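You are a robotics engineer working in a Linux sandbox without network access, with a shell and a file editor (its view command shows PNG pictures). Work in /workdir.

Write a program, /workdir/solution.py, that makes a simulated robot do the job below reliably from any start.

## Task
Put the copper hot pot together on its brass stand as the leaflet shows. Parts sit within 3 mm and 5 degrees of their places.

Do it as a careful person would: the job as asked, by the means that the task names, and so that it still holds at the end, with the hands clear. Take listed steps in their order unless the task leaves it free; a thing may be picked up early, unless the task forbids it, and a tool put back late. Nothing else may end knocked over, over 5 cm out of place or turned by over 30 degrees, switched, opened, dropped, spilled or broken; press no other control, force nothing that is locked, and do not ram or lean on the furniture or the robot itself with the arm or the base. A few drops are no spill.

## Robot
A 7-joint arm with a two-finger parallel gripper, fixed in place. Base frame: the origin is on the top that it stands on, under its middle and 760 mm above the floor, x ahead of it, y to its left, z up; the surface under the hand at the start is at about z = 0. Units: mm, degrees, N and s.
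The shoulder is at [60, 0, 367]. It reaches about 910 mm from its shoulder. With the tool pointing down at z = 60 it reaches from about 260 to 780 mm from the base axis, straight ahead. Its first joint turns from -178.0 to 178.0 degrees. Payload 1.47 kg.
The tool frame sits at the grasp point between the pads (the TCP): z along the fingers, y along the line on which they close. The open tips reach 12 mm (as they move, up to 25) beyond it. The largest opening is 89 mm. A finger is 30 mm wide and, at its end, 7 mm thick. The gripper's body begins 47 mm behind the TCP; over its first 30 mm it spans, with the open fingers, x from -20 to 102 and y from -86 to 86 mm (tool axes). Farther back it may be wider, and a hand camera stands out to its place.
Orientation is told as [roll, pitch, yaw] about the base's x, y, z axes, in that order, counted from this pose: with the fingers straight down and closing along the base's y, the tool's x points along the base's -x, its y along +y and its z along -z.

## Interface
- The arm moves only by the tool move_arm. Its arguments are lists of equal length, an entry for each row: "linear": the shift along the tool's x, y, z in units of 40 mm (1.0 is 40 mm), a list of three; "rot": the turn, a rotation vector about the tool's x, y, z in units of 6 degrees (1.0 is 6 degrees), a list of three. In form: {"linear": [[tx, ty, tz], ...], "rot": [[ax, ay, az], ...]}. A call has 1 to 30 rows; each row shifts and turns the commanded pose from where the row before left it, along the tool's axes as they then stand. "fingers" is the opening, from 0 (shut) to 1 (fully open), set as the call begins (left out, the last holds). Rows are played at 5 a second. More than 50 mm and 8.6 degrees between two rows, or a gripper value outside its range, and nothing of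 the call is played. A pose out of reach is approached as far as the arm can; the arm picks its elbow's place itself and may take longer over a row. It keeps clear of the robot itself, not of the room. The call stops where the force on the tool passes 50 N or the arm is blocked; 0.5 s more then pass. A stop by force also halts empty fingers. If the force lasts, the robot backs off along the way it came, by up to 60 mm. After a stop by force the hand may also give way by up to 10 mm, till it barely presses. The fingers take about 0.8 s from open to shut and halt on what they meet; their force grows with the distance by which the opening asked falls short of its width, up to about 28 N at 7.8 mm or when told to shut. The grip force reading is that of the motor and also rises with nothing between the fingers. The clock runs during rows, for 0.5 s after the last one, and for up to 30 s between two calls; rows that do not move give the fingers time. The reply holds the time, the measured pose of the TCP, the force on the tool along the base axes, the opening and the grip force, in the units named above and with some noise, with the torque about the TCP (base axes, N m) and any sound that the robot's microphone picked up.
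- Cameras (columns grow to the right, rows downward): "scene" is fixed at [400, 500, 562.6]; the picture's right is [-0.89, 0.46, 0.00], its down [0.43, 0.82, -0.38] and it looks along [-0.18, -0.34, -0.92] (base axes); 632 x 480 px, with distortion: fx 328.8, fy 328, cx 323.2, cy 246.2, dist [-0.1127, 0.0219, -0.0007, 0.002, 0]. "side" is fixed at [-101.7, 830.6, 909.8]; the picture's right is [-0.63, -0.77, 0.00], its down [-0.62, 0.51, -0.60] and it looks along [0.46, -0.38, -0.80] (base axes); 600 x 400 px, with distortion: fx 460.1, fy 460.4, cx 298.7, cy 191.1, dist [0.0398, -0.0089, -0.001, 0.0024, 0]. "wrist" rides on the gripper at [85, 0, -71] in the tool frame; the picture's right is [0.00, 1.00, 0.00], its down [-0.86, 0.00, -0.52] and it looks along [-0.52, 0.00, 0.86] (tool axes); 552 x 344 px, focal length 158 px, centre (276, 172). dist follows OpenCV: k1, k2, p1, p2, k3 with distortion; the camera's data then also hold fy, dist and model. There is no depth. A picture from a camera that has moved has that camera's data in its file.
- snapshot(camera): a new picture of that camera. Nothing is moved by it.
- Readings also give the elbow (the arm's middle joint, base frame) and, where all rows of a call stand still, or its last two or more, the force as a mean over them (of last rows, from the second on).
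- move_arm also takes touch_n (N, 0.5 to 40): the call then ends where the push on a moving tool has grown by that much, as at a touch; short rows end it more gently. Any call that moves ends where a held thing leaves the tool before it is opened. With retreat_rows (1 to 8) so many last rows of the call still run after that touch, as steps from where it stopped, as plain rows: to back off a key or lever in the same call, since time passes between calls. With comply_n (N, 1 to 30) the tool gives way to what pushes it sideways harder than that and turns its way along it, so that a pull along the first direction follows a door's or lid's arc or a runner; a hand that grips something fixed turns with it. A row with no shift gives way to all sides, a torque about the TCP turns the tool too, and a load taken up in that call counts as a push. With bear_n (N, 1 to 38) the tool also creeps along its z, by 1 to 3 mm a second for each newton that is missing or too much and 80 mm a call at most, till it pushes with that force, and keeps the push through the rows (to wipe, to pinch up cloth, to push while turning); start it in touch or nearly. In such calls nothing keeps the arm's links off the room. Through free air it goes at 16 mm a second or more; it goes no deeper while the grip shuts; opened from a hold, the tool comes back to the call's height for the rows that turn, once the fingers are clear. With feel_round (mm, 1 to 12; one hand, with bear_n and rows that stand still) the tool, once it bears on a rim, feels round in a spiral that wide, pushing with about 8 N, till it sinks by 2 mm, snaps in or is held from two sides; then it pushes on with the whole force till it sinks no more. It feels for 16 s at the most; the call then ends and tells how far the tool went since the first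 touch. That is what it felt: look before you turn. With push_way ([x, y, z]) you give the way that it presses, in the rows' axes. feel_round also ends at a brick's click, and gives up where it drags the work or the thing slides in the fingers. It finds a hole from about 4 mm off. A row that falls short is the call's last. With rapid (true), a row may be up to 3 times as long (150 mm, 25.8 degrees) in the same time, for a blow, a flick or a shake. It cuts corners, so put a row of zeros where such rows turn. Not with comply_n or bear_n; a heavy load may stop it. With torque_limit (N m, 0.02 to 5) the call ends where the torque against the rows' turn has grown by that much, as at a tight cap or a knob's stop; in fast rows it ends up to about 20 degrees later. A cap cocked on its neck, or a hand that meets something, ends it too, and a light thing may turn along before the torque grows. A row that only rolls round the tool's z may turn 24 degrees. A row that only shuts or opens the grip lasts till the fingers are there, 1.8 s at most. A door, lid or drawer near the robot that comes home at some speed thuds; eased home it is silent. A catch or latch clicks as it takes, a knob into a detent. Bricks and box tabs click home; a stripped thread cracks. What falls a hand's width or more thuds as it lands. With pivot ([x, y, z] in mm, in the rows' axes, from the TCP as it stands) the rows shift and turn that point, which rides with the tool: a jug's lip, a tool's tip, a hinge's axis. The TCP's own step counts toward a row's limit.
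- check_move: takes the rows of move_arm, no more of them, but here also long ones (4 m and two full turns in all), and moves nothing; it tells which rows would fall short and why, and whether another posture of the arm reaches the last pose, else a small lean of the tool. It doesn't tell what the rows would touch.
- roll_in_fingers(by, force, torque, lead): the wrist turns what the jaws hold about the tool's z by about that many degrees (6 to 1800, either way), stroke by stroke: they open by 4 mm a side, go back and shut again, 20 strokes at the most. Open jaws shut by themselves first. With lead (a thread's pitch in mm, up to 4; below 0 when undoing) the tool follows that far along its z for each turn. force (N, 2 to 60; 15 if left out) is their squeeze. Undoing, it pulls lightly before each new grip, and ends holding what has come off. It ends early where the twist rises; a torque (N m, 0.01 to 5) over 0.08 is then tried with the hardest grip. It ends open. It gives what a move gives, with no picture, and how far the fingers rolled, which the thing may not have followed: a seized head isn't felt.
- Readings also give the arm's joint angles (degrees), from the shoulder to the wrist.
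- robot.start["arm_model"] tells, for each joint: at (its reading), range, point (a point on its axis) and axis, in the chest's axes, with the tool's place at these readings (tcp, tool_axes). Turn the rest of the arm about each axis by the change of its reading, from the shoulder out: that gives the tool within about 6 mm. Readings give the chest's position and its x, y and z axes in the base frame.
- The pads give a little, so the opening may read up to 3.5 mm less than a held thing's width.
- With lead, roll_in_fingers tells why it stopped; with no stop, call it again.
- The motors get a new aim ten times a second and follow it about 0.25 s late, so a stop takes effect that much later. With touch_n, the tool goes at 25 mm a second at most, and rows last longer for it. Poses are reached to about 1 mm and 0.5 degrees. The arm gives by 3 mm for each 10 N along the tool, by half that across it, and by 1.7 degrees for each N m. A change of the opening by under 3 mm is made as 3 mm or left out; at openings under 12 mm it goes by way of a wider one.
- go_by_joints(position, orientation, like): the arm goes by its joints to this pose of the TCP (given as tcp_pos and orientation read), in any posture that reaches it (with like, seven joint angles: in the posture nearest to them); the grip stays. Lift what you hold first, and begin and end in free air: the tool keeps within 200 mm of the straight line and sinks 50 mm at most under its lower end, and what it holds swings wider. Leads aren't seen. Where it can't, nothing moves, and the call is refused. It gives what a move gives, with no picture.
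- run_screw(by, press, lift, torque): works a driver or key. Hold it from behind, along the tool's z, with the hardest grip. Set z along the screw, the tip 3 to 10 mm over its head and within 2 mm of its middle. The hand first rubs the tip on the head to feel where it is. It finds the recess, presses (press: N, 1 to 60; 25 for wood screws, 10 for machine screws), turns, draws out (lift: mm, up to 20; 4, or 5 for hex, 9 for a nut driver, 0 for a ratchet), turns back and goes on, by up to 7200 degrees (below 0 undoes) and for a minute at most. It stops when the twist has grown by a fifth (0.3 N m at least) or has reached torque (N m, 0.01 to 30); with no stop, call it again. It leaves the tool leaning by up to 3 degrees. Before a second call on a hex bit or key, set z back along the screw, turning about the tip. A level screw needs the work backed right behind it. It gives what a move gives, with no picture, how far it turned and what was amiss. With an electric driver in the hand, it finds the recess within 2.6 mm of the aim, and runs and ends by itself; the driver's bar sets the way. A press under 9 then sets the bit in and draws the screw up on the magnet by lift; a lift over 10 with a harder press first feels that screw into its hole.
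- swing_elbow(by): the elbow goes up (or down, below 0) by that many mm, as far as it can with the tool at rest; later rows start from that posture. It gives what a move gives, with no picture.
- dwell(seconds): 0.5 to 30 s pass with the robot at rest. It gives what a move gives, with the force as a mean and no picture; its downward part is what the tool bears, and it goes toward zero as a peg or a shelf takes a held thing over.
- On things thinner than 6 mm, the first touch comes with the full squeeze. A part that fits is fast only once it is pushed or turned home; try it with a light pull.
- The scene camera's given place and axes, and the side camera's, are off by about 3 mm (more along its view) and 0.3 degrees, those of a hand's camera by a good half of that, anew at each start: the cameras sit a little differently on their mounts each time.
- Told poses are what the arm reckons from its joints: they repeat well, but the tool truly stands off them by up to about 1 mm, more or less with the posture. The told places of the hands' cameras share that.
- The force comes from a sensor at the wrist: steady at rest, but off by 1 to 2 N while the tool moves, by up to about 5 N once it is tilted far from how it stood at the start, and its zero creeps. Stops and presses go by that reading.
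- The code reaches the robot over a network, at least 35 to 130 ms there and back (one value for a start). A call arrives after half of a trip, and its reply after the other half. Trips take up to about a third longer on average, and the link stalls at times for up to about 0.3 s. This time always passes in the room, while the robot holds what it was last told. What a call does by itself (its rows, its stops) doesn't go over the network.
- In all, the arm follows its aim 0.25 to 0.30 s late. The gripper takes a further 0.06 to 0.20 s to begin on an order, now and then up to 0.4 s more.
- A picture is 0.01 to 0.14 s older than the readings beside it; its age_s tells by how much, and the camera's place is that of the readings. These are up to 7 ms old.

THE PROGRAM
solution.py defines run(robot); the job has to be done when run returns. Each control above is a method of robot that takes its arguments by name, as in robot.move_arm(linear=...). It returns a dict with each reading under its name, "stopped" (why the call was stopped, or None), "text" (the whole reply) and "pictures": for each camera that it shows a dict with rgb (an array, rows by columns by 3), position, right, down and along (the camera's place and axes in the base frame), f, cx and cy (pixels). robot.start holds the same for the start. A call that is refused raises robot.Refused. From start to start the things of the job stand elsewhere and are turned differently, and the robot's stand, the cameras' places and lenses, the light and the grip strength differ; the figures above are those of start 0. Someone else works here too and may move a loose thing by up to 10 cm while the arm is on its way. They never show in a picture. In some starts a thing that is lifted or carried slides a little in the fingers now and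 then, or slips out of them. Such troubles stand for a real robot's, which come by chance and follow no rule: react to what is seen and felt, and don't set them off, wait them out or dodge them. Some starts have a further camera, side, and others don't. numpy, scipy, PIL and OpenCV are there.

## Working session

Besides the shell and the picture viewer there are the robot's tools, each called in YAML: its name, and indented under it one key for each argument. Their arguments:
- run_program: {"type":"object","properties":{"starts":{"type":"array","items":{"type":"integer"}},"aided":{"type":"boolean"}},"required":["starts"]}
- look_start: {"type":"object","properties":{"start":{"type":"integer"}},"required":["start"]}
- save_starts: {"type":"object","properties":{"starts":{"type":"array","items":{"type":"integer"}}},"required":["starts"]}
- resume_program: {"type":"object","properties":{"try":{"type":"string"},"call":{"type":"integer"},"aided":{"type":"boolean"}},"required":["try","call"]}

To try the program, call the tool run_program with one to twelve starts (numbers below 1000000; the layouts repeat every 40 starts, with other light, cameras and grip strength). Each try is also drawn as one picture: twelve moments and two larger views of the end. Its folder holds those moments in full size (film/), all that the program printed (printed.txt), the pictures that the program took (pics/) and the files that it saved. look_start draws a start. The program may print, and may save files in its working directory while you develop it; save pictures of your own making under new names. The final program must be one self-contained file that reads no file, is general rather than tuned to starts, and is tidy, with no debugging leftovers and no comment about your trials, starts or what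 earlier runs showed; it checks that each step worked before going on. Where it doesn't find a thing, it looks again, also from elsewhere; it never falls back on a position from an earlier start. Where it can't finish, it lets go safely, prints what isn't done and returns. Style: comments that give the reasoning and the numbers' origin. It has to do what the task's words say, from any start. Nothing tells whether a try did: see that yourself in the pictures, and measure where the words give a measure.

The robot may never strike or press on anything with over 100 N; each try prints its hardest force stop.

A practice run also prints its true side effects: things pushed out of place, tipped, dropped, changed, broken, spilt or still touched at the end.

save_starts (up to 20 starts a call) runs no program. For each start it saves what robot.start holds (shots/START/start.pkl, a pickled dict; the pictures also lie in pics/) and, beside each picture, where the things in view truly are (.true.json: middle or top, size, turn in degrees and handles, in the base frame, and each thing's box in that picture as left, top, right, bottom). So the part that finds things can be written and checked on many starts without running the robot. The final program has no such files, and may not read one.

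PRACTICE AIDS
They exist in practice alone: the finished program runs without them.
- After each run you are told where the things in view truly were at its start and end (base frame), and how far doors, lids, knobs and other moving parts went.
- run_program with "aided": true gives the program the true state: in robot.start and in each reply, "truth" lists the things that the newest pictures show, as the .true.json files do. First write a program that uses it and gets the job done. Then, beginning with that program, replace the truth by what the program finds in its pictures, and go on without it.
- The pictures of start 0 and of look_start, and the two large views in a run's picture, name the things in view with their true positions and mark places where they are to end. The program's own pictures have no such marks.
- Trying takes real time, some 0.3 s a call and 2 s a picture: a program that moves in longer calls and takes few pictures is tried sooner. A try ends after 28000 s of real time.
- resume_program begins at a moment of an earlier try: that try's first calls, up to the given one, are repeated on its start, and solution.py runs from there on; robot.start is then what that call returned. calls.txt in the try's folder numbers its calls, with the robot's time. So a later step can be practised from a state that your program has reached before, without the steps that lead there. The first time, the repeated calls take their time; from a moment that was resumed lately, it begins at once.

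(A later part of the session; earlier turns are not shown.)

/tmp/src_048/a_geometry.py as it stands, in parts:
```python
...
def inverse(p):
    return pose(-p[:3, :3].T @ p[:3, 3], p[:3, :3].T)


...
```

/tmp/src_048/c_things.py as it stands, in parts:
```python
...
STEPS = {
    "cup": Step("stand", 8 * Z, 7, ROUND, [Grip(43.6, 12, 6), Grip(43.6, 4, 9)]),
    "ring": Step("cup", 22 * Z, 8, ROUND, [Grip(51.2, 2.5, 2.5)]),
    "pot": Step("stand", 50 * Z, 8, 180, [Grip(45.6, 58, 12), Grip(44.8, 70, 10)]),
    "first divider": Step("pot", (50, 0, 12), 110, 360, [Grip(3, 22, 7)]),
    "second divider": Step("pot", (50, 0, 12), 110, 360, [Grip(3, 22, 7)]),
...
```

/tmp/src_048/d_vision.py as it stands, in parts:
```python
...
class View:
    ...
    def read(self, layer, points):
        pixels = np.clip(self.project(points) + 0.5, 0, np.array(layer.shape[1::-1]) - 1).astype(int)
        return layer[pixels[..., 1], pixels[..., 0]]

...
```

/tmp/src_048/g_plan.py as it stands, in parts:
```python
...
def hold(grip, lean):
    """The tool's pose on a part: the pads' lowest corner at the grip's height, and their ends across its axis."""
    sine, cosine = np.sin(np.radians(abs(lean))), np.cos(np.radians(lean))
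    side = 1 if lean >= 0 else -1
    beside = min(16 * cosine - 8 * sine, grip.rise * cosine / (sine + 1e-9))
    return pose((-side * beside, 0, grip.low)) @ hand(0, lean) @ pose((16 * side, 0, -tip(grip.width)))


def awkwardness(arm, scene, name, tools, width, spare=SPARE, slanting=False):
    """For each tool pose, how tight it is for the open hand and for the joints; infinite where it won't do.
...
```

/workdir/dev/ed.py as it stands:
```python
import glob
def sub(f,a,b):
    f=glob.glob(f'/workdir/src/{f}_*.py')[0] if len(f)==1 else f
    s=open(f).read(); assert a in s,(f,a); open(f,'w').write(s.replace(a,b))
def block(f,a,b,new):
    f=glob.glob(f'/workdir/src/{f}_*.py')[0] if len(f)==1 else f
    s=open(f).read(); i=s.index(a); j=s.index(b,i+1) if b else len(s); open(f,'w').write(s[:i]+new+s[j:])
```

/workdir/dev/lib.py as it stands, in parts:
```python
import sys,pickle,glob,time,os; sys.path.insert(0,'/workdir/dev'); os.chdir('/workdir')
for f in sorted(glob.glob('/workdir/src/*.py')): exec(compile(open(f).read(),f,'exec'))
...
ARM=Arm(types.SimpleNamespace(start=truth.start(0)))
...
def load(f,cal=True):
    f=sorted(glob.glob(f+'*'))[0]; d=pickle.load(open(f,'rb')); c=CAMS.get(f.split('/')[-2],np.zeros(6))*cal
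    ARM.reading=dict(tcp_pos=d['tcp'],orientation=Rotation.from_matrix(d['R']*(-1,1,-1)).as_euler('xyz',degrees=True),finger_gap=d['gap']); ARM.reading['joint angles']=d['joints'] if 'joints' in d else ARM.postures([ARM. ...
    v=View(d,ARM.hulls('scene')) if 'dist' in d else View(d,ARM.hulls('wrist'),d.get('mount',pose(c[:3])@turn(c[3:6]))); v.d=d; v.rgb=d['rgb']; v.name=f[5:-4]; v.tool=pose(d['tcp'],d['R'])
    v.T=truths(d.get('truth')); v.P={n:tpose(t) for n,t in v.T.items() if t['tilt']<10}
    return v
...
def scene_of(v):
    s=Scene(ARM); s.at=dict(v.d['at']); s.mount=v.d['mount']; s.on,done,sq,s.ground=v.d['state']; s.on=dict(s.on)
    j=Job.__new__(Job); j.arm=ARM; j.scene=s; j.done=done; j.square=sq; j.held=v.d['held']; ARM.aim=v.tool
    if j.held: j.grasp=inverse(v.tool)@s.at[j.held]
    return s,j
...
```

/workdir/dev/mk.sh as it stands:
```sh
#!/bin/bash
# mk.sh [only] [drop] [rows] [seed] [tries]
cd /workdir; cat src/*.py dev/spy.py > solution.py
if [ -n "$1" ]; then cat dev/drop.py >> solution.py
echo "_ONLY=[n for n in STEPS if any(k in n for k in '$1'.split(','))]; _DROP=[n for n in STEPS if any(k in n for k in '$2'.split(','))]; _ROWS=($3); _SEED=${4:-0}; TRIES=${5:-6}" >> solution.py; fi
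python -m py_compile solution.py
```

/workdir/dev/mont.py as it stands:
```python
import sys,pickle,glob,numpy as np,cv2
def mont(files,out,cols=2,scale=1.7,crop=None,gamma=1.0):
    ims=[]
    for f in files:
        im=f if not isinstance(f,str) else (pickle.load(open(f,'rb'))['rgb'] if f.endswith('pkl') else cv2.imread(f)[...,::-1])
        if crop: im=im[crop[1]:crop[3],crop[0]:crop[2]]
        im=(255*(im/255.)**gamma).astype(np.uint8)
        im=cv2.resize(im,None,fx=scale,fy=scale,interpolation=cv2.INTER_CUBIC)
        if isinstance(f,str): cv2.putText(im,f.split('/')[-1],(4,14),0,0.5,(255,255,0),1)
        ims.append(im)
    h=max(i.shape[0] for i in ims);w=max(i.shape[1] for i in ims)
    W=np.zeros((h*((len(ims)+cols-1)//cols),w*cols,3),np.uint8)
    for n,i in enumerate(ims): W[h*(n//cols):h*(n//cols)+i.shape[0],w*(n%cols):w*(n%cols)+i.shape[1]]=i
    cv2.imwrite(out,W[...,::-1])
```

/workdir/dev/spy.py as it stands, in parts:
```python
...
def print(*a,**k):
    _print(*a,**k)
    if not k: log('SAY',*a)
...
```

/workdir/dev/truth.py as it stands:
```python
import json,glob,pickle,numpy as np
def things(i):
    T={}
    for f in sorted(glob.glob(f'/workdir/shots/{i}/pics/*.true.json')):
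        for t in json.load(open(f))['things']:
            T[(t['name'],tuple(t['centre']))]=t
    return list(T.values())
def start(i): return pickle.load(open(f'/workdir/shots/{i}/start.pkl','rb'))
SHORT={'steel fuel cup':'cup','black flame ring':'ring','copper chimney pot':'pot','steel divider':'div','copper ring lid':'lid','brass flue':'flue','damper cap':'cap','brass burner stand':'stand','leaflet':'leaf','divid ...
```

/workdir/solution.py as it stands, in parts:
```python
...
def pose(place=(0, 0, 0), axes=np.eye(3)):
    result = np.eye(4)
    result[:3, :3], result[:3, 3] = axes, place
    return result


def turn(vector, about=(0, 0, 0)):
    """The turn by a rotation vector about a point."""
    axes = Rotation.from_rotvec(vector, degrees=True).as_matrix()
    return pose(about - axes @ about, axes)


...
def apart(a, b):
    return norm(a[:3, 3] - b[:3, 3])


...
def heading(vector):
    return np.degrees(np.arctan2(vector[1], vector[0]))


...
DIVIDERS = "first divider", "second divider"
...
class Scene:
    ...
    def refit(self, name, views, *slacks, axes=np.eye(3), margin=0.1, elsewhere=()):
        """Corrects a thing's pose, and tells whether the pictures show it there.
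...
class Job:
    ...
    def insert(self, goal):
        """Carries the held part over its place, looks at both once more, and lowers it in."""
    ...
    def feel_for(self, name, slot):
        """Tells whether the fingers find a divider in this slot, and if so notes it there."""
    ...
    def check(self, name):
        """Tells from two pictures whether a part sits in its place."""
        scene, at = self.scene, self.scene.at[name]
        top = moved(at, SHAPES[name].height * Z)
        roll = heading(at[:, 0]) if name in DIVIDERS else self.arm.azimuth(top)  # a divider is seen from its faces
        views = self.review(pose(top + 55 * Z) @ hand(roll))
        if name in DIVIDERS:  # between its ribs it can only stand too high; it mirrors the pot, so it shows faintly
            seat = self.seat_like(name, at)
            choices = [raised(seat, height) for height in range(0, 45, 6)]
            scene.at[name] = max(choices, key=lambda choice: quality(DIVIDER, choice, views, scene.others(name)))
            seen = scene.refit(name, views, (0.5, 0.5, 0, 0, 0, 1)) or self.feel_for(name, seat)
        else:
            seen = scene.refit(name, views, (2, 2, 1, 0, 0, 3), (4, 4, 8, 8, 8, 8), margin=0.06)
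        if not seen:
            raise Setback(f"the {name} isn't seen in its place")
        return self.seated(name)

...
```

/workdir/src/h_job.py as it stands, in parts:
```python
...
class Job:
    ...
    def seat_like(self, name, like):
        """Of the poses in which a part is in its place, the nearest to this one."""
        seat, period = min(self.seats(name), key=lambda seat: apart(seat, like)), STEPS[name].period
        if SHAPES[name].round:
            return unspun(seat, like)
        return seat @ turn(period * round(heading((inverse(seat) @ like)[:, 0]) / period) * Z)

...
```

```bash
cd /workdir; cat > /tmp/e2.py <<'EOF'
import sys; sys.path.insert(0,'/workdir/dev')
from ed import *
sub('h','''        if name in DIVIDERS:  # between its ribs it can only stand too high; it mirrors the pot, so it shows faintly
''','''        if name in DIVIDERS:  # it mirrors the pot and shows faintly, so only the ways it can stand are compared
''')
sub('h','''            seen = scene.refit(name, views, (0.5, 0.5, 0, 0, 0, 1)) or self.feel_for(name, seat)
''','''            # An end that has missed its pair of ribs stands 6.6 mm to one side; the pairs are 48 mm apart.
            beside = [seat @ pose((inner + outer) / 2 * Y) @ turn(heading((48, outer - inner)) * Z)
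                      for inner, outer in itertools.product((-6.6, 0, 6.6), repeat=2) if inner + outer]
            seen = (scene.refit(name, views, (0.5, 0.5, 0, 0, 0, 1), margin=0.07, elsewhere=beside)
                    or self.feel_for(name, seat))
''')
EOF
python /tmp/e2.py; dev/mk.sh; cat > dev/beside.py <<'EOF'

# ---- development harness: each divider is first lowered beside its ribs
_fi=Job.feel_in; _B={'first divider':6.8,'second divider':-6.8}
def _fi2(s,goal,depth,enough):
    if s.held in _B and abs(s.scene.mount[1,3]+2.93)+abs(s.scene.mount[0,3]-1.98)>0.8:
        y=_B.pop(s.held); print('FORCED beside',s.held,y); goal=goal@pose(y*Y)
    return _fi(s,goal,depth,enough)
Job.feel_in=_fi2
EOF
cat dev/beside.py >> solution.py; python -m py_compile solution.py
```

```text
(no output)
```

run_program:
  starts: [373,3,12,21]
  aided: true

```text
start 373: the program ran to its end; ended at 497 s after 210 calls; force stops 0; side effects: none; picture: runs/050_start373/film.png
truly, at the start (base frame, mm): steel fuel cup middle [623.0, 187.0, 15.0], turned -171.0 degrees; black flame ring middle [676.0, 100.0, 10.0], turned -47.0 degrees; copper chimney pot middle [766.0, -123.0, 56.0], turned 135.0 degrees; steel divider middle [554.0, 237.0, 27.0], turned -50.0 degrees; steel divider middle [517.0, 206.0, 27.0], turned 130.0 degrees; copper ring lid middle [239.0, 140.0, 19.0], turned 105.0 degrees; brass flue middle [477.0, 299.0, 33.0], turned 5.0 degrees; damper cap middle [413.0, 208.0, 15.0], turned 112.0 degrees; brass burner stand middle [530.0, 41.0, 29.0], turned 130.0 degrees; divider rack middle [535.0, 222.0, 9.0], turned 130.0 degrees; leaflet middle [366.0, -320.0, 133.0], turned 125.0 degrees
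truly, at the end (base frame, mm): steel fuel cup middle [530.0, 41.0, 23.0], turned -160.0 degrees; black flame ring middle [530.0, 40.0, 40.0], turned -112.0 degrees; copper chimney pot middle [530.0, 41.0, 106.0], turned 130.0 degrees; steel divider middle [497.0, 80.0, 83.0], turned 130.0 degrees; steel divider middle [562.0, 4.0, 83.0], turned -50.0 degrees; copper ring lid middle [531.0, 41.0, 123.0], turned 130.0 degrees; brass flue middle [530.0, 42.0, 183.0], turned -15.0 degrees; damper cap middle [530.0, 42.0, 223.0], turned 92.0 degrees; brass burner stand middle [530.0, 41.0, 29.0], turned 130.0 degrees; divider rack middle [534.0, 220.0, 9.0], turned 130.0 degrees
The hot pot is put together.

start 3: the program ran to its end; ended at 906 s after 353 calls; force stops 0; side effects: none; picture: runs/050_start3/film.png
truly, at the start (base frame, mm): steel fuel cup middle [674.0, 105.0, 15.0], turned -19.0 degrees; black flame ring middle [627.0, -57.0, 10.0], turned 65.0 degrees; copper chimney pot middle [692.0, -201.0, 56.0], turned 131.0 degrees; steel divider middle [515.0, 232.0, 27.0], turned -29.0 degrees; steel divider middle [492.0, 190.0, 27.0], turned 151.0 degrees; copper ring lid middle [260.0, 167.0, 19.0], turned -45.0 degrees; brass flue middle [404.0, 288.0, 33.0], turned 118.0 degrees; damper cap middle [617.0, 149.0, 15.0], turned -137.0 degrees; brass burner stand middle [530.0, 41.0, 29.0], turned 130.0 degrees; leaflet middle [372.0, -281.0, 133.0], turned 123.0 degrees; divider rack middle [504.0, 211.0, 9.0], turned 151.0 degrees
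truly, at the end (base frame, mm): steel fuel cup middle [530.0, 41.0, 23.0], turned -23.0 degrees; black flame ring middle [530.0, 40.0, 40.0], turned 59.0 degrees; copper chimney pot middle [531.0, 40.0, 106.0], turned 131.0 degrees; steel divider middle [498.0, 77.0, 83.0], turned 131.0 degrees; steel divider middle [564.0, 2.0, 83.0], turned -49.0 degrees; copper ring lid middle [532.0, 40.0, 123.0], turned -49.0 degrees; brass flue middle [531.0, 41.0, 183.0], turned 83.0 degrees; damper cap middle [532.0, 41.0, 223.0], turned -177.0 degrees; brass burner stand middle [530.0, 41.0, 29.0], turned 130.0 degrees; divider rack middle [504.0, 212.0, 9.0], turned 151.0 degrees; leaflet middle [372.0, -281.0, 133.0], turned 123.0 degrees
Setback with the ring: the ring isn't between the fingers.
The ring has slid by 2 mm in the fingers.
FORCED beside first divider 6.8
Setback with the first divider: the hand can't get at the first divider.
Setback with the first divider: the hand can't get at the first divider.
FORCED beside second divider -6.8
The hot pot is put together.

start 12: the program ran to its end; ended at 640 s after 278 calls; force stops 0; side effects: none; picture: runs/050_start12/film.png
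truly, at the start (base frame, mm): steel fuel cup middle [680.0, 228.0, 15.0], turned 61.0 degrees; black flame ring middle [746.0, 152.0, 10.0], turned 58.0 degrees; copper chimney pot middle [749.0, -109.0, 56.0], turned 93.0 degrees; steel divider middle [579.0, 272.0, 27.0], turned -62.0 degrees; steel divider middle [537.0, 249.0, 27.0], turned 118.0 degrees; copper ring lid middle [331.0, 290.0, 19.0], turned 126.0 degrees; brass flue middle [494.0, 358.0, 33.0], turned 23.0 degrees; damper cap middle [411.0, 461.0, 15.0], turned 104.0 degrees; divider rack middle [558.0, 260.0, 9.0], turned 118.0 degrees
truly, at the end (base frame, mm): steel fuel cup middle [602.0, 112.0, 23.0], turned 54.0 degrees; black flame ring middle [602.0, 113.0, 40.0], turned 82.0 degrees; copper chimney pot middle [601.0, 113.0, 106.0], turned 129.0 degrees; steel divider middle [569.0, 152.0, 83.0], turned 130.0 degrees; steel divider middle [632.0, 74.0, 83.0], turned -50.0 degrees; copper ring lid middle [602.0, 113.0, 123.0], turned 129.0 degrees; brass flue middle [601.0, 113.0, 183.0], turned -13.0 degrees; damper cap middle [601.0, 112.0, 223.0], turned 54.0 degrees; brass burner stand middle [601.0, 112.0, 29.0], turned 130.0 degrees; divider rack middle [557.0, 259.0, 9.0], turned 118.0 degrees
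The cup has slid by 2 mm in the fingers.
FORCED beside first divider 6.8
FORCED beside second divider -6.8
Setback with the second divider: the hand can't get at the second divider.
The hot pot is put together.

start 21: the program ran to its end; ended at 1074 s after 439 calls; force stops 0; side effects: none; picture: runs/050_start21/film.png
truly, at the start (base frame, mm): steel fuel cup middle [669.0, 129.0, 15.0], turned -105.0 degrees; black flame ring middle [787.0, -48.0, 10.0], turned -63.0 degrees; copper chimney pot middle [640.0, -159.0, 56.0], turned 39.0 degrees; steel divider middle [558.0, 255.0, 27.0], turned -48.0 degrees; steel divider middle [522.0, 223.0, 27.0], turned 132.0 degrees; copper ring lid middle [277.0, 184.0, 19.0], turned 118.0 degrees; brass flue middle [415.0, 266.0, 33.0], turned 134.0 degrees; damper cap middle [356.0, 351.0, 15.0], turned 139.0 degrees; divider rack middle [540.0, 239.0, 9.0], turned 132.0 degrees; brass burner stand middle [530.0, 41.0, 29.0], turned 130.0 degrees
truly, at the end (base frame, mm): steel fuel cup middle [531.0, 41.0, 23.0], turned -108.0 degrees; black flame ring middle [532.0, 41.0, 40.0], turned -56.0 degrees; copper chimney pot middle [531.0, 40.0, 106.0], turned 131.0 degrees; steel divider middle [557.0, 254.0, 27.0], turned -49.0 degrees; steel divider middle [569.0, 7.0, 83.0], turned -51.0 degrees; copper ring lid middle [277.0, 184.0, 19.0], turned 118.0 degrees; brass flue middle [415.0, 266.0, 33.0], turned 134.0 degrees; damper cap middle [356.0, 351.0, 15.0], turned 139.0 degrees; brass burner stand middle [530.0, 41.0, 29.0], turned 130.0 degrees; divider rack middle [539.0, 238.0, 9.0], turned 131.0 degrees; leaflet middle [374.0, -269.0, 133.0], turned 131.0 degrees
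The pot has slid by 2 mm in the fingers.
FORCED beside first divider 6.8
Setback with the first divider: the hand can't get at the first divider.
Setback with the first divider: the hand can't get at the first divider.
Setback with the first divider: the hand can't get at the first divider.
Setback with the first divider: the hand can't get at the first divider.
Setback with the first divider: the hand can't get at the first divider.
Setback with the first divider: the hand can't get at the first divider.
Setback with the first divider: the hand can't get at the first divider.
Setback with the first divider: the hand can't get at the first divider.
Setback with the first divider: the hand can't get at the first divider.
Setback with the first divider: the hand can't get at the first divider.
Setback with the first divider: the hand can't get at the first divider.
Setback with the first divider: the hand can't get at the first divider.
Setback with the first divider: the hand can't get at the first divider.
Setback with the first divider: the hand can't get at the first divider.
Setback with the first divider: the hand can't get at the first divider.
Setback with the first divider: the hand can't get at the first divider.
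Setback with the first divider: the hand can't get at the first divider.
Setback with the first divider: the hand can't get at the first divider.
Setback with the first divider: the hand can't get at the first divider.
Stopped: the first divider isn't in its place after 20 tries. Not done: first divider, second divider, lid, flue, cap.
```

```bash
cd /workdir; cp /tmp/final_048.py solution.py; grep -n -A45 FORCED runs/050_start21/log.txt | cut -c1-220 | head -70; echo; grep -A75 'FORCED beside first' runs/050_start3/log.txt | grep -v search | cut -c1-220
```

```text
49:[040 t264 c123] SAY FORCED beside first divider 6.8
50-[040 t279 c126] lower first divider 34.2 [-0.2, 0.4, -0.5] True gap 2.9 off [-0.8 -1. ]
51-[040 t283 c129] lower first divider 34.7 [-0.5, 0.6, -0.1] True gap 2.9 off [0.  0.7]
52-[040 t291 c132] lower first divider 3.7 [-0.5, 1.6, 0.4] True gap 2.9 off [-1.1 -0.3]
53-[042 t304 c138] refit pot True [0.83] [ 0.2 -0.7 -0.2] [0.  0.  0.6]
54-[042 t304 c138] refit first divider True [0.28, 0.09, 0.06, 0.04, 0.38, 0.37, 0.5] [  5.4   4.3 -18. ] [ 0.   0.  -0.2]
55-[042 t304 c138] CHECK first divider False [5.4 4.3 0. ] [ 0.   0.  -0.2] true-bel [-0.8  1.2 -0.4] tilt 0 yaw -51 -49.3
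56-[042 t304 c138] move first divider inf None False
57-[042 t304 c138] move first divider inf None False
58-[042 t304 c138] drag first divider inf False
59-[042 t304 c138] SAY Setback with the first divider: the hand can't get at the first divider.
60-[046 t340 c150] search first divider 0.6 [569.    5.2  61.8] yaw -50.5 tilt 0.0
61-[046 t340 c150] search first divider 0.6 [569.1   5.2  61.8] yaw -51.2 tilt 0.0
62-[046 t340 c150] FIND first divider [569.    5.2  61.8] yaw -50.5 tilt 0.0 true-bel [-1.3 -1.2 -0.7] tilt 0 yaw -51 cpu 1
63-[048 t351 c154] refit pot True [0.79] [-0.1 -0.2  0.4] [ 0.   0.  -0.2]
64-[048 t351 c154] move first divider inf None False
65-[048 t351 c154] move first divider inf None False
66-[048 t351 c154] drag first divider inf False
67-[048 t351 c154] SAY Setback with the first divider: the hand can't get at the first divider.
68-[052 t382 c166] search first divider 0.6 [568.9   5.3  62.2] yaw -50.6 tilt 0.0
69-[052 t382 c166] search first divider 0.6 [569.1   5.1  61.5] yaw -51.3 tilt 0.0
70-[052 t382 c166] FIND first divider [568.9   5.3  62.2] yaw -50.6 tilt 0.0 true-bel [ 1.3 -1.2 -0.3] tilt 0 yaw -51 cpu 1
71-[054 t391 c170] refit pot True [0.79] [-0.1  0.  -0. ] [0. 0. 0.]
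72-[054 t391 c170] move first divider inf None False
73-[054 t391 c170] move first divider inf None False
74-[054 t391 c170] drag first divider inf False
75-[054 t391 c170] SAY Setback with the first divider: the hand can't get at the first divider.
76-[058 t422 c182] search first divider 0.61 [569.2   5.3  62.3] yaw -50.2 tilt 0.0
77-[058 t422 c182] search first divider 0.61 [569.3   5.2  62.1] yaw -50.7 tilt 0.0
78-[058 t422 c182] FIND first divider [569.2   5.3  62.3] yaw -50.2 tilt 0.0 true-bel [ 1.1 -1.3 -0.2] tilt 0 yaw -51 cpu 1
79-[060 t431 c186] refit pot True [0.8] [ 0.1  0.1 -0. ] [0.  0.  0.1]
80-[060 t431 c186] move first divider inf None False
81-[060 t431 c186] move first divider inf None False
82-[060 t431 c186] drag first divider inf False
83-[060 t431 c186] SAY Setback with the first divider: the hand can't get at the first divider.
84-[064 t463 c198] search first divider 0.6 [568.4   5.5  62.4] yaw -48.7 tilt 0.0
85-[064 t463 c198] search first divider 0.62 [569.1   5.3  62.4] yaw -51.1 tilt 0.0
86-[064 t463 c198] FIND first divider [569.1   5.3  62.4] yaw -51.1 tilt 0.0 true-bel [-1.3 -1.1 -0.1] tilt 0 yaw -51 cpu 1
87-[066 t474 c202] refit pot True [0.78] [-0.1  0.1 -0. ] [ 0.   0.  -0.5]
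88-[066 t474 c202] move first divider inf None False
89-[066 t474 c202] move first divider inf None False
90-[066 t474 c202] drag first divider inf False
91-[066 t474 c202] SAY Setback with the first divider: the hand can't get at the first divider.
92-[070 t505 c214] search first divider 0.61 [568.9   5.3  62.2] yaw -50.6 tilt 0.0
93-[070 t505 c214] search first divider 0.61 [568.9   5.3  62.1] yaw -51.1 tilt 0.0
94-[070 t505 c214] FIND first divider [568.9   5.3  62.1] yaw -51.1 tilt 0.0 true-bel [ 1.3 -1.1 -0.4] tilt 0 yaw -51 cpu 1

[055 t439 c171] SAY FORCED beside first divider 6.8
[055 t457 c175] lower first divider 12.5 [-0.9, 0.1, -0.6] True gap 2.8 off [-0.3  0.3]
[057 t469 c181] refit pot True [0.78] [ 0.1 -0.5 -0.1] [0.  0.  0.3]
[057 t469 c181] refit first divider True [0.28, 0.08, 0.0, 0.08, 0.4, 0.36, 0.48] [  4.9   4.3 -18. ] [ 0.   0.  -0.3]
[057 t469 c181] CHECK first divider False [4.9 4.3 0. ] [ 0.   0.  -0.3] true-bel [ 0.6  0.3 -0.5] tilt 0 yaw -49 -49.1
[057 t469 c181] move first divider inf None False
[057 t469 c181] move first divider inf None False
[057 t469 c181] drag first divider inf False
[057 t469 c181] SAY Setback with the first divider: the hand can't get at the first divider.
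[061 t504 c193] FIND first divider [569.6   6.8  61.9] yaw -49.3 tilt 0.0 true-bel [-0.5  0.2 -0.6] tilt 0 yaw -49 cpu 1
[063 t515 c197] refit pot True [0.77] [ 0.1 -0.   0.4] [ 0.   0.  -0.3]
[063 t515 c197] move first divider inf None False
[063 t515 c197] move first divider inf None False
[063 t515 c197] drag first divider inf False
[063 t515 c197] SAY Setback with the first divider: the hand can't get at the first divider.
[067 t546 c209] FIND first divider [569.5   6.9  62. ] yaw -48.4 tilt 0.0 true-bel [-0.4  0.3 -0.5] tilt 0 yaw -49 cpu 1
[069 t558 c213] refit pot True [0.77] [-0.  -0.  -0.1] [0. 0. 0.]
[069 t558 c213] move first divider 19.3 3 ('lean 0', [49.0, 49.0], '[564.5   2.7  62.4] yaw -49.1 tilt 0.0')
[071 t571 c218] refit first divider True [0.46, 0.49] [-0.3  0.3 -0.1] [ 0.   0.  -0.6]
[073 t582 c224] take first divider True q 0.73 gap 2.8 [0.2, -0.5, 0.2]
[073 t582 c224]   grasp [-0.1 -0.1 46.5] true-bel [ 0.   0.1 -0.6] tilt 0 yaw -49
[074 t584 c226] HOVER first divider true-bel [-0.   0.9  0.1] tilt 0 yaw -49
[074 t604 c230] lower first divider -0.3 [0.2, -0.5, 0.6] True gap 2.8 off [0.1 0.3]
[076 t616 c236] refit pot True [0.79] [-0.4 -0.1 -0.2] [0.  0.  0.2]
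[076 t616 c236] refit first divider True [0.49, 0.3, 0.4, 0.46, 0.42, 0.38, 0.27] [ 0.  -0.5  0. ] [ 0.  0. -0.]
[076 t616 c236] CHECK first divider True [ 0.  -0.5  0. ] [ 0.  0. -0.] true-bel [ 0.3  0.1 -0.4] tilt 0 yaw -50 -48.9
[076 t616 c236] move second divider 12.9 3 ('lean 0', [55.0, -121.0], '[498.5  78.   62.1] yaw 131.1 tilt 0.0')
[078 t629 c242] refit rack True [0.8] [ 0.4  0.1 -0.2] [0.  0.  0.1]
[078 t629 c242] refit second divider True [0.65, 0.64, 0.52, 0.64, 0.26, 0.45, 0.43, 0.49] [-0.   0.1 -0.4] [ 0.  0. -0.]
[080 t638 c248] take second divider True q 0.54 gap 2.8 [0.2, -0.9, 0.3]
[080 t638 c248]   grasp [-0.8 -0.3 45.9] true-bel [-0.2  0.6 -0.1] tilt 0 yaw -29
[081 t644 c250] HOVER second divider true-bel [-0.6 -0.8  0.3] tilt 0 yaw 131
[081 t644 c250] SAY FORCED beside second divider -6.8
[081 t664 c254] lower second divider 0.7 [0.3, -0.6, 0.7] True gap 2.8 off [0.1 0.3]
[083 t682 c261] refit pot True [0.78] [0.3 0.1 0.2] [ 0.   0.  -0.2]
[083 t682 c261] refit second divider True [0.23, 0.48, 0.3, 0.35, -0.03, 0.02, 0.06] [  5.5   3.3 -18. ] [ 0.  0. -0.]
[083 t682 c261] CHECK second divider False [5.5 3.3 0. ] [ 0.  0. -0.] true-bel [-0.7  0.3 -0.2] tilt 0 yaw 131 130.9
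[083 t682 c261] move second divider 27.2 3 ('lean 0', [-120.0, -121.0], '[498.9  78.3  62.3] yaw 130.9 tilt 0.0')
[085 t696 c266] refit second divider True [0.5, 0.5] [ 0.  -0.6 -0.6] [ 0.   0.  -0.5]
[087 t707 c272] take second divider True q 0.79 gap 2.8 [0.1, -0.9, 0.1]
[087 t707 c272]   grasp [-0.1  0.1 47.2] true-bel [ 1.  -0.1 -0.7] tilt 0 yaw 130
[088 t710 c274] HOVER second divider true-bel [ 0.2 -0.4 -0.1] tilt 0 yaw 131
[088 t729 c278] lower second divider -0.4 [0.1, -1.0, 0.8] True gap 2.8 off [-0.5 -0.2]
[090 t747 c285] refit pot True [0.79] [-0.1 -0.1 -0. ] [ 0.  0. -0.]
[090 t747 c285] refit second divider True [0.47, 0.18, 0.38, 0.32, 0.37, 0.39, 0.3] [ 0.3 -0.9  0. ] [ 0.   0.  -0.3]
[090 t747 c285] CHECK second divider True [ 0.3 -0.9  0. ] [ 0.   0.  -0.3] true-bel [-1.1 -0.4 -0.2] tilt 0 yaw 131 130.6
[090 t747 c285] move lid 0.7 53 ('lean 0', [9.0, -21.0], '[531.6  40.4 104.8] yaw -49.1 tilt 0.0')
[092 t760 c290] refit lid True [0.81, 0.81] [1.  1.8 0.9] [ 0.   0.  -0.1]
[094 t771 c296] take lid True q 0.86 gap 52.0 [0.5, -0.8, 0.7]
[094 t771 c296]   grasp [-0.2  0.3 48. ] true-bel [-0.6  0.3  0.4] tilt 0 yaw -45
[095 t777 c298] refit lid True [0.78, 0.78, 0.79, 0.22, 0.49, 0.52, 0.3] [0. 0. 0.] [0. 0. 0.]
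[095 t777 c298] HOVER lid true-bel [-1.   0.   1.1] tilt 0 yaw -49
[095 t786 c300] lower lid 0.1 [0.1, -0.7, -0.9] True gap 52.0 off [0.6 0.2]
[097 t798 c306] refit pot True [0.66] [ 0.1 -0.1  0. ] [ 0.   0.  -0.2]
[097 t798 c306] refit lid True [0.73, 0.73] [ 1.3 -0.4 -0.2] [0.  0.  0.7]
[097 t798 c306] CHECK lid True [ 1.2 -0.3 -0.2] [0.  0.  0.9] true-bel [-0.1  0.9  0.1] tilt 0 yaw -49 -48.4
[097 t798 c306] move flue 0.0 43.7 ('lean 0', [-5.0, -6.0], '[531.7  40.4 150.3] yaw -34.3 tilt 0.0')
[099 t818 c313] refit flue True [0.87, 0.87] [2.6 1.6 0.6] [ 0.  0. -0.]
[101 t828 c319] take flue True q 0.74 gap 42.8 [0.2, -0.4, 0.7]
[101 t828 c319]   grasp [ 0.7  0.7 37.4] true-bel [-0.2 -0.2  0.6] tilt 0 yaw 118
[102 t833 c321] refit flue True [0.6, 0.63, 0.63, 0.13, 0.35, 0.17, 0.28] [0. 0. 0.] [0. 0. 0.]
[102 t833 c321] HOVER flue true-bel [-0.8 -0.7  0.7] tilt 0 yaw 83
[102 t839 c323] lower flue 0.5 [0.2, -0.7, 0.9] True gap 42.8 off [ 0.2 -0.1]
[104 t851 c329] refit pot True [0.55] [-0.1 -0.2  0.9] [0.  0.  0.4]
[104 t851 c329] refit flue True [0.67, 0.67] [0.3 0.2 0.3] [0. 0. 0.]
[104 t851 c329] CHECK flue True [ 0.4  0.5 -0.6] [ 0.  0. -0.] true-bel [-0.5  0.9  0.6] tilt 0 yaw 83 -34.3
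[104 t851 c329] move cap 11.1 16 ('lean -15', [-22.0, -4.0], '[532.   40.6 208.6] yaw -34.5 tilt 0.0')
[106 t868 c335] refit cap True [0.85, 0.85] [ 2.6  1.3 -0.2] [ 0.  0. -0.]
[108 t879 c341] take cap True q 0.57 gap 16.0 [0.1, -1.0, 0.4]
[108 t879 c341]   grasp [ 6.8  0.1 44.3] true-bel [-0.6 -0.4 -0.3] tilt 0 yaw -137
[109 t883 c343] refit cap True [0.63, 0.61, 0.56, 0.46, 0.58, 0.63, 0.17] [0. 0. 0.] [0. 0. 0.]
[109 t883 c343] HOVER cap true-bel [-0.6 -0.5 -0.6] tilt 0 yaw -177
```

```bash
cd /workdir; sed -n 1,125p src/g_plan.py
```

```text
# ---------------------------------------------------------------- planning

SPARE = 16  # by so much the fingers open beyond a part's width
BACK = pose(-80 * Z)  # drawn back like this, a leaning hand is clear of the pot's belly and handles

# How a part is moved: the grip's width, the tool's pose on the part, and the part's pose at the end.
Move = collections.namedtuple("Move", "cost width hold goal")


def hold(grip, lean):
    """The tool's pose on a part: the pads' lowest corner at the grip's height, and their ends across its axis."""
    sine, cosine = np.sin(np.radians(abs(lean))), np.cos(np.radians(lean))
    side = 1 if lean >= 0 else -1
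    beside = min(16 * cosine - 8 * sine, grip.rise * cosine / (sine + 1e-9))
    return pose((-side * beside, 0, grip.low)) @ hand(0, lean) @ pose((16 * side, 0, -tip(grip.width)))


def awkwardness(arm, scene, name, tools, width, spare=SPARE, slanting=False):
    """For each tool pose, how tight it is for the open hand and for the joints; infinite where it won't do.

    The hand comes straight down; if slanting, along its fingers, and down only by the last 8 mm.
    """
    angles, reached = arm.postures(tools)
    own = (tip(width) - tip(width + spare)) * Z + hand_points(width + spare)
    points, under = np.array([moved(tool, own) for tool in tools]), arm.underside(angles)
    # The tips' place is known to a millimetre; farther up, the hand's model is rough and needs more room.
    need = np.minimum(1.5 + 0.15 * (tip(width) - own[:, 2]), 7)
    need = np.r_[need, need, [10] * under.shape[1]]
    steps = np.resize(range(10, 80, 10), (len(own), 1))  # samples of the way there
    coming = points + (8 * Z - steps * tools[:, None, :3, 2] if slanting else steps * Z)
    points = np.concatenate([points, coming, under], 1)
    rooms = [(shape.distance(at, points) / need).min(1) for shape, at in scene.others(name)]
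    rooms = np.array(rooms + [(points[..., 2] / need).min(1)])
    # Three times the needed room costs nothing; a twisted wrist or a nearly straight elbow costs more and more.
    cost = 3 * (np.maximum(3 - rooms, 0) ** 2).sum(0) + (angles[:, 6] / 80) ** 4 + (angles[:, 4] / 30) ** 2
    return np.where(reached & (rooms.min(0) >= 1), cost + np.maximum(55 - angles[:, 3], 0) / 3, np.inf)


def best_move(arm, scene, name, goals, period):
    """The handiest way to take a part and set it at one of the goals, turned by any multiple of the period."""
    spins = np.arange(0, 360, 180 if name in DIVIDERS else ROUND)
    change = spins[None] - spins[:, None]
    best = Move(np.inf, None, None, None)
    for lean in 0, 15, -15, 30, -30, 45, -45, 60, -60, 75, -75:
        for rank, grip in enumerate(STEPS[name].grips):
            least = 0.4 * abs(lean) + 5 * (lean < 0) + 10 * rank  # leaning back puts the camera low
            if least >= best.cost:
                continue
            holds = [turn(spin * Z) @ hold(grip, lean) for spin in spins]
            taking = least + awkwardness(arm, scene, name, scene.at[name] @ holds, grip.width)
            if name in DIVIDERS:
                taking[1] += 20  # held this way round, the chimney hides it from the camera
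            for goal in goals if taking.min() < best.cost else ():
                cost = taking[:, None] + awkwardness(arm, scene, name, goal @ holds, grip.width)
                cost[change % period != 0] = np.inf
                i, j = np.unravel_index(cost.argmin(), cost.shape)
                if cost[i, j] < best.cost:
                    best = Move(cost[i, j], grip.width, holds[i], goal @ turn(change[i, j] * Z))
    return best


def pinch(frame, width, floor):
    """The tool's pose with these axes and the pads on their origin, as near the pads' middle as the floor allows."""
    corner = np.array([-16 * np.sign(round(frame[2, 0], 2)), 0, tip(width)])  # the lowest one
    inward = np.array([0, 0, tip(width) - 8]) - corner
    room = frame[2, 3] - (width / 2 + 15) * abs(frame[2, 1]) - floor - 1.6
    return frame @ pose(-corner - inward * np.clip(room / (frame[2, :3] @ inward), -0.1, 1))


def level_pinches(name, at):
    """A part's pinches in which the fingers close about level, each with every lean of the hand."""
    for (width, frame), lean in itertools.product(FALLS[name].pinches, np.arange(0, 360, 7.5)):
        many = SHAPES[name].body.round and frame[2, 2] > 0.5  # across a round part there is always a level one
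        if abs((at @ frame)[2, 1]) <= (0.15 if many else 0.5):
            yield width, frame, frame @ hand(0, lean)


def righting_move(arm, scene, name):
    """How to stand up a part that has fallen over: the hand leans one way to take it, the other to set it down.

    That makes a quarter turn, so a part that is upside down takes two such moves. Where the hand
    has no room to lean, the part is first moved as it lies to where there is.
    """
    shape, at, spots = SHAPES[name], scene.at[name], free_spots(arm, scene, name, 6)
    left = max(tilt(at) - 90, 55) if tilt(at) > 110 else 0  # the tilt after this move; from 55 the cap tips upright
    floor, height = max(moved(at, shape.skin)[:, 2].min(), 0), 0
    if name == "ring" and left:  # it topples back from over 71 degrees; to lean so far, the camera needs this height
        left, height = 64, 35

    def everywhere(stance):  # at each free spot and each heading
        return np.concatenate(spots[:, None] @ [turn(angle * Z) for angle in ANY] @ shape.grounded(stance))

    def costs(tools, width):  # steep leans are the least sure
        if tilt(tools[0]) < 110 or moved(tools[0], hand_points(width))[:, 2].min() < 0:
            return np.full(len(tools), np.inf)
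        return awkwardness(arm, scene, name, tools, width) + 30 * tools[:, 2, 0] ** 4

    lying = np.r_[[at], everywhere(at)]
    best, onward, holds = Move(np.inf, None, None, None), np.inf, []
    for width, frame, held in level_pinches(name, at):
        if not left and tilt(held) > 110 and held[2, 3] < (at @ held)[2, 3] - floor:
            held = pinch(held, width, 0)  # the table is nearest when it is set down
        else:
            held = inverse(at) @ pinch(at @ held, width, floor)
        taking = costs(lying @ held, width)
        holds.append((width, held, taking))
        for slant in {left, -left} if frame[2, 2] > 0.5 and taking.min() < np.inf else ():
            goals = pose(height * Z) @ everywhere(turn(slant * Y) @ inverse(frame))
            setting = costs(goals @ held, width)
            onward = np.minimum(onward, taking + setting.min())
            if taking[0] + setting.min() < best.cost:
                best = Move(taking[0] + setting.min(), width, held, goals[setting.argmin()])
    for width, held, taking in holds:  # moving it as it lies is charged with standing it up from there
        totals = 10 + 0.05 * norm((lying - at)[:, :3, 3]) + taking[0] + taking + onward
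        if totals.min() < best.cost:
            best = Move(totals.min(), width, held, lying[totals.argmin()])
    return best


def dragging_move(arm, scene, name):
    """How to draw a part into the open where it can't be lifted, as from under the pot's belly.

    The hand comes along its fingers and pinches the part, or else sets them, shut, on top of it.
    """
    shape, at, middle = SHAPES[name], scene.at[name], scene.middle(name)
```

```bash
cd /workdir; cat > /tmp/t.py <<'EOF'
exec(open('/workdir/dev/lib.py').read())
for f,n in ('runs/050_start21/v_043','first divider'),('runs/050_start21/v_048','first divider'),('runs/050_start21/v_060','first divider'),('runs/050_start3/v_058','first divider'),('runs/050_start3/v_063','first divider'):
    v=load(f); s,j=scene_of(v); at=s.at[n]; seat=j.seat_like(n,at); g=STEPS[n].grips[0]
    print(f,(inverse(seat)@at)[:3,3])
    H=np.array([pose(x*X)@hold(g,0) for x in (2,1,0,-1,-2,-3,-4,-5)])
    print(awkwardness(ARM,s,n,at@H,3),awkwardness(ARM,s,n,seat@H,3))
    for inner,outer in itertools.product((-6.6,0,6.6),repeat=2):
        if inner+outer and f.endswith('043'): print('  ',inner,outer,awkwardness(ARM,s,n,seat@pose((inner+outer)/2*Y)@turn(heading((48,outer-inner))*Z)@H,3))
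EOF
python /tmp/t.py
```

```text
runs/050_start21/v_043 [0.35 6.9  0.  ]
[  inf   inf   inf 11.66  9.7  10.86 11.97   inf] [11.65  9.52  7.61  7.95  9.11 10.27 11.42   inf]
   -6.6 -6.6 [  inf   inf   inf 10.56 10.27 11.41   inf   inf]
   -6.6 0 [  inf   inf   inf 11.58 10.77 11.89   inf   inf]
   0 -6.6 [  inf 11.76  9.64  8.64  9.8  10.96 12.08   inf]
   0 6.6 [  inf 11.58  9.46  8.45  9.62 10.78 11.89   inf]
   6.6 0 [  inf   inf   inf 11.78 10.97 12.09   inf   inf]
   6.6 6.6 [  inf   inf   inf 10.57 10.28 11.42   inf   inf]
runs/050_start21/v_048 [ 0.45  6.48 -0.31]
[  inf   inf   inf 11.71 10.2  11.44   inf   inf] [11.65  9.52  7.61  7.95  9.11 10.27 11.42   inf]
runs/050_start21/v_060 [ 0.44  7.07 -0.25]
[  inf   inf   inf   inf 10.58 11.43   inf   inf] [11.65  9.53  7.62  7.95  9.11 10.27 11.42   inf]
runs/050_start3/v_058 [0.04 6.54 0.  ]
[  inf   inf   inf 10.57 10.28 11.42   inf   inf] [11.65  9.52  7.61  7.95  9.11 10.27 11.42   inf]
runs/050_start3/v_063 [ 0.31  6.21 -0.12]
[  inf   inf   inf 10.57 10.19 11.43   inf   inf] [11.65  9.52  7.61  7.95  9.11 10.27 11.42   inf]
```

```bash
cd /workdir; cat > /tmp/e3.py <<'EOF'
import sys; sys.path.insert(0,'/workdir/dev')
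from ed import *
sub('g','''    change = spins[None] - spins[:, None]
''','''    change = spins[None] - spins[:, None]
    # A divider up in the pot may stand beside its ribs; there the fingers clear the wall only 2 mm farther in.
    inward = pose(-2 * X) if name in DIVIDERS and scene.at[name][2, 3] > 50 else pose()
''')
sub('g','''holds = [turn(spin * Z) @ hold(grip, lean)''','''holds = [inward @ turn(spin * Z) @ hold(grip, lean)''')
EOF
python /tmp/e3.py; dev/mk.sh; cat dev/beside.py >> solution.py; python -m py_compile solution.py
```

```text
(no output)
```

run_program:
  starts: [21,12,27]
  aided: true

```text
start 21: the program ran to its end; ended at 739 s after 306 calls; force stops 0; side effects: none; picture: runs/051_start21/film.png
truly, at the start (base frame, mm): steel fuel cup middle [669.0, 129.0, 15.0], turned -105.0 degrees; black flame ring middle [787.0, -48.0, 10.0], turned -63.0 degrees; copper chimney pot middle [640.0, -159.0, 56.0], turned 39.0 degrees; steel divider middle [558.0, 255.0, 27.0], turned -48.0 degrees; steel divider middle [522.0, 223.0, 27.0], turned 132.0 degrees; copper ring lid middle [277.0, 184.0, 19.0], turned 118.0 degrees; brass flue middle [415.0, 266.0, 33.0], turned 134.0 degrees; damper cap middle [356.0, 351.0, 15.0], turned 139.0 degrees; divider rack middle [540.0, 239.0, 9.0], turned 132.0 degrees; brass burner stand middle [530.0, 41.0, 29.0], turned 130.0 degrees
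truly, at the end (base frame, mm): steel fuel cup middle [531.0, 41.0, 23.0], turned -144.0 degrees; black flame ring middle [531.0, 41.0, 40.0], turned -57.0 degrees; copper chimney pot middle [531.0, 40.0, 106.0], turned 130.0 degrees; steel divider middle [499.0, 79.0, 83.0], turned 129.0 degrees; steel divider middle [563.0, 1.0, 83.0], turned -51.0 degrees; copper ring lid middle [531.0, 39.0, 123.0], turned 129.0 degrees; brass flue middle [531.0, 40.0, 183.0], turned 113.0 degrees; damper cap middle [531.0, 39.0, 223.0], turned 104.0 degrees; brass burner stand middle [530.0, 41.0, 29.0], turned 130.0 degrees; divider rack middle [539.0, 238.0, 9.0], turned 131.0 degrees; leaflet middle [374.0, -269.0, 133.0], turned 131.0 degrees
Setback with the cup: the held thing left the tool.
The ring has slid by 3 mm in the fingers.
The pot has slid by 3 mm in the fingers.
FORCED beside first divider 6.8
FORCED beside second divider -6.8
The hot pot is put together.

start 12: the program ran to its end; ended at 832 s after 400 calls; force stops 0; side effects: none; picture: runs/051_start12/film.png
truly, at the start (base frame, mm): steel fuel cup middle [680.0, 228.0, 15.0], turned 61.0 degrees; black flame ring middle [746.0, 152.0, 10.0], turned 58.0 degrees; copper chimney pot middle [749.0, -109.0, 56.0], turned 93.0 degrees; steel divider middle [579.0, 272.0, 27.0], turned -62.0 degrees; steel divider middle [537.0, 249.0, 27.0], turned 118.0 degrees; copper ring lid middle [331.0, 290.0, 19.0], turned 126.0 degrees; brass flue middle [494.0, 358.0, 33.0], turned 23.0 degrees; damper cap middle [411.0, 461.0, 15.0], turned 104.0 degrees; divider rack middle [558.0, 260.0, 9.0], turned 118.0 degrees
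truly, at the end (base frame, mm): steel fuel cup middle [601.0, 112.0, 23.0], turned 71.0 degrees; black flame ring middle [601.0, 113.0, 40.0], turned 97.0 degrees; copper chimney pot middle [601.0, 113.0, 106.0], turned 129.0 degrees; steel divider middle [569.0, 152.0, 83.0], turned 129.0 degrees; steel divider middle [633.0, 74.0, 83.0], turned -51.0 degrees; copper ring lid middle [601.0, 112.0, 123.0], turned 129.0 degrees; brass flue middle [601.0, 113.0, 183.0], turned -14.0 degrees; damper cap middle [601.0, 113.0, 223.0], turned 54.0 degrees; brass burner stand middle [601.0, 112.0, 29.0], turned 130.0 degrees; divider rack middle [558.0, 260.0, 9.0], turned 118.0 degrees
The cup has slid by 4 mm in the fingers.
Setback with the cup: the cup doesn't go down into its place.
The cup has slid by 1 mm in the fingers.
FORCED beside first divider 6.8
FORCED beside second divider -6.8
The hot pot is put together.

start 27: the program ran to its end; ended at 1555 s after 627 calls; force stops 0; side effects: none; picture: runs/051_start27/film.png
truly, at the start (base frame, mm): steel fuel cup middle [604.0, 101.0, 15.0], turned 106.0 degrees; black flame ring middle [707.0, -59.0, 10.0], turned -128.0 degrees; copper chimney pot middle [601.0, -176.0, 56.0], turned 141.0 degrees; steel divider middle [520.0, 202.0, 27.0], turned -41.0 degrees; steel divider middle [489.0, 166.0, 27.0], turned 139.0 degrees; copper ring lid middle [271.0, 171.0, 19.0], turned 159.0 degrees; brass flue middle [245.0, 371.0, 33.0], turned -50.0 degrees; damper cap middle [426.0, 263.0, 15.0], turned -174.0 degrees; leaflet middle [328.0, -283.0, 133.0], turned 125.0 degrees; brass burner stand middle [460.0, 41.0, 29.0], turned 130.0 degrees
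truly, at the end (base frame, mm): steel fuel cup middle [460.0, 41.0, 23.0], turned 101.0 degrees; black flame ring middle [461.0, 41.0, 40.0], turned -118.0 degrees; copper chimney pot middle [460.0, 42.0, 106.0], turned 131.0 degrees; steel divider middle [493.0, 3.0, 83.0], turned -50.0 degrees; steel divider middle [488.0, 168.0, 27.0], turned 138.0 degrees; copper ring lid middle [271.0, 171.0, 19.0], turned 159.0 degrees; brass flue middle [245.0, 371.0, 33.0], turned -50.0 degrees; damper cap middle [426.0, 263.0, 15.0], turned -174.0 degrees; brass burner stand middle [460.0, 41.0, 29.0], turned 130.0 degrees; divider rack middle [505.0, 185.0, 9.0], turned 138.0 degrees; leaflet middle [328.0, -283.0, 133.0], turned 125.0 degrees
Setback with the ring: the ring isn't between the fingers.
FORCED beside first divider 6.8
Setback with the second divider: the hand can't get at the second divider.
Setback with the second divider: the hand can't get at the second divider.
Setback with the second divider: the hand can't get at the second divider.
Setback with the second divider: the hand can't get at the second divider.
Setback with the second divider: the hand can't get at the second divider.
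Setback with the second divider: the hand can't get at the second divider.
Setback with the second divider: the hand can't get at the second divider.
Setback with the second divider: the hand can't get at the second divider.
Setback with the second divider: the hand can't get at the second divider.
Setback with the second divider: the hand can't get at the second divider.
Setback with the second divider: the hand can't get at the second divider.
Setback with the second divider: the hand can't get at the second divider.
Setback with the second divider: the hand can't get at the second divider.
Setback with the second divider: the hand can't get at the second divider.
Setback with the second divider: the hand can't get at the second divider.
Setback with the second divider: the hand can't get at the second divider.
Setback with the second divider: the hand can't get at the second divider.
Setback with the second divider: the hand can't get at the second divider.
Setback with the second divider: the hand can't get at the second divider.
Setback with the second divider: the hand can't get at the second divider.
Stopped: the second divider isn't in its place after 20 tries. Not done: second divider, lid, flue, cap.
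```

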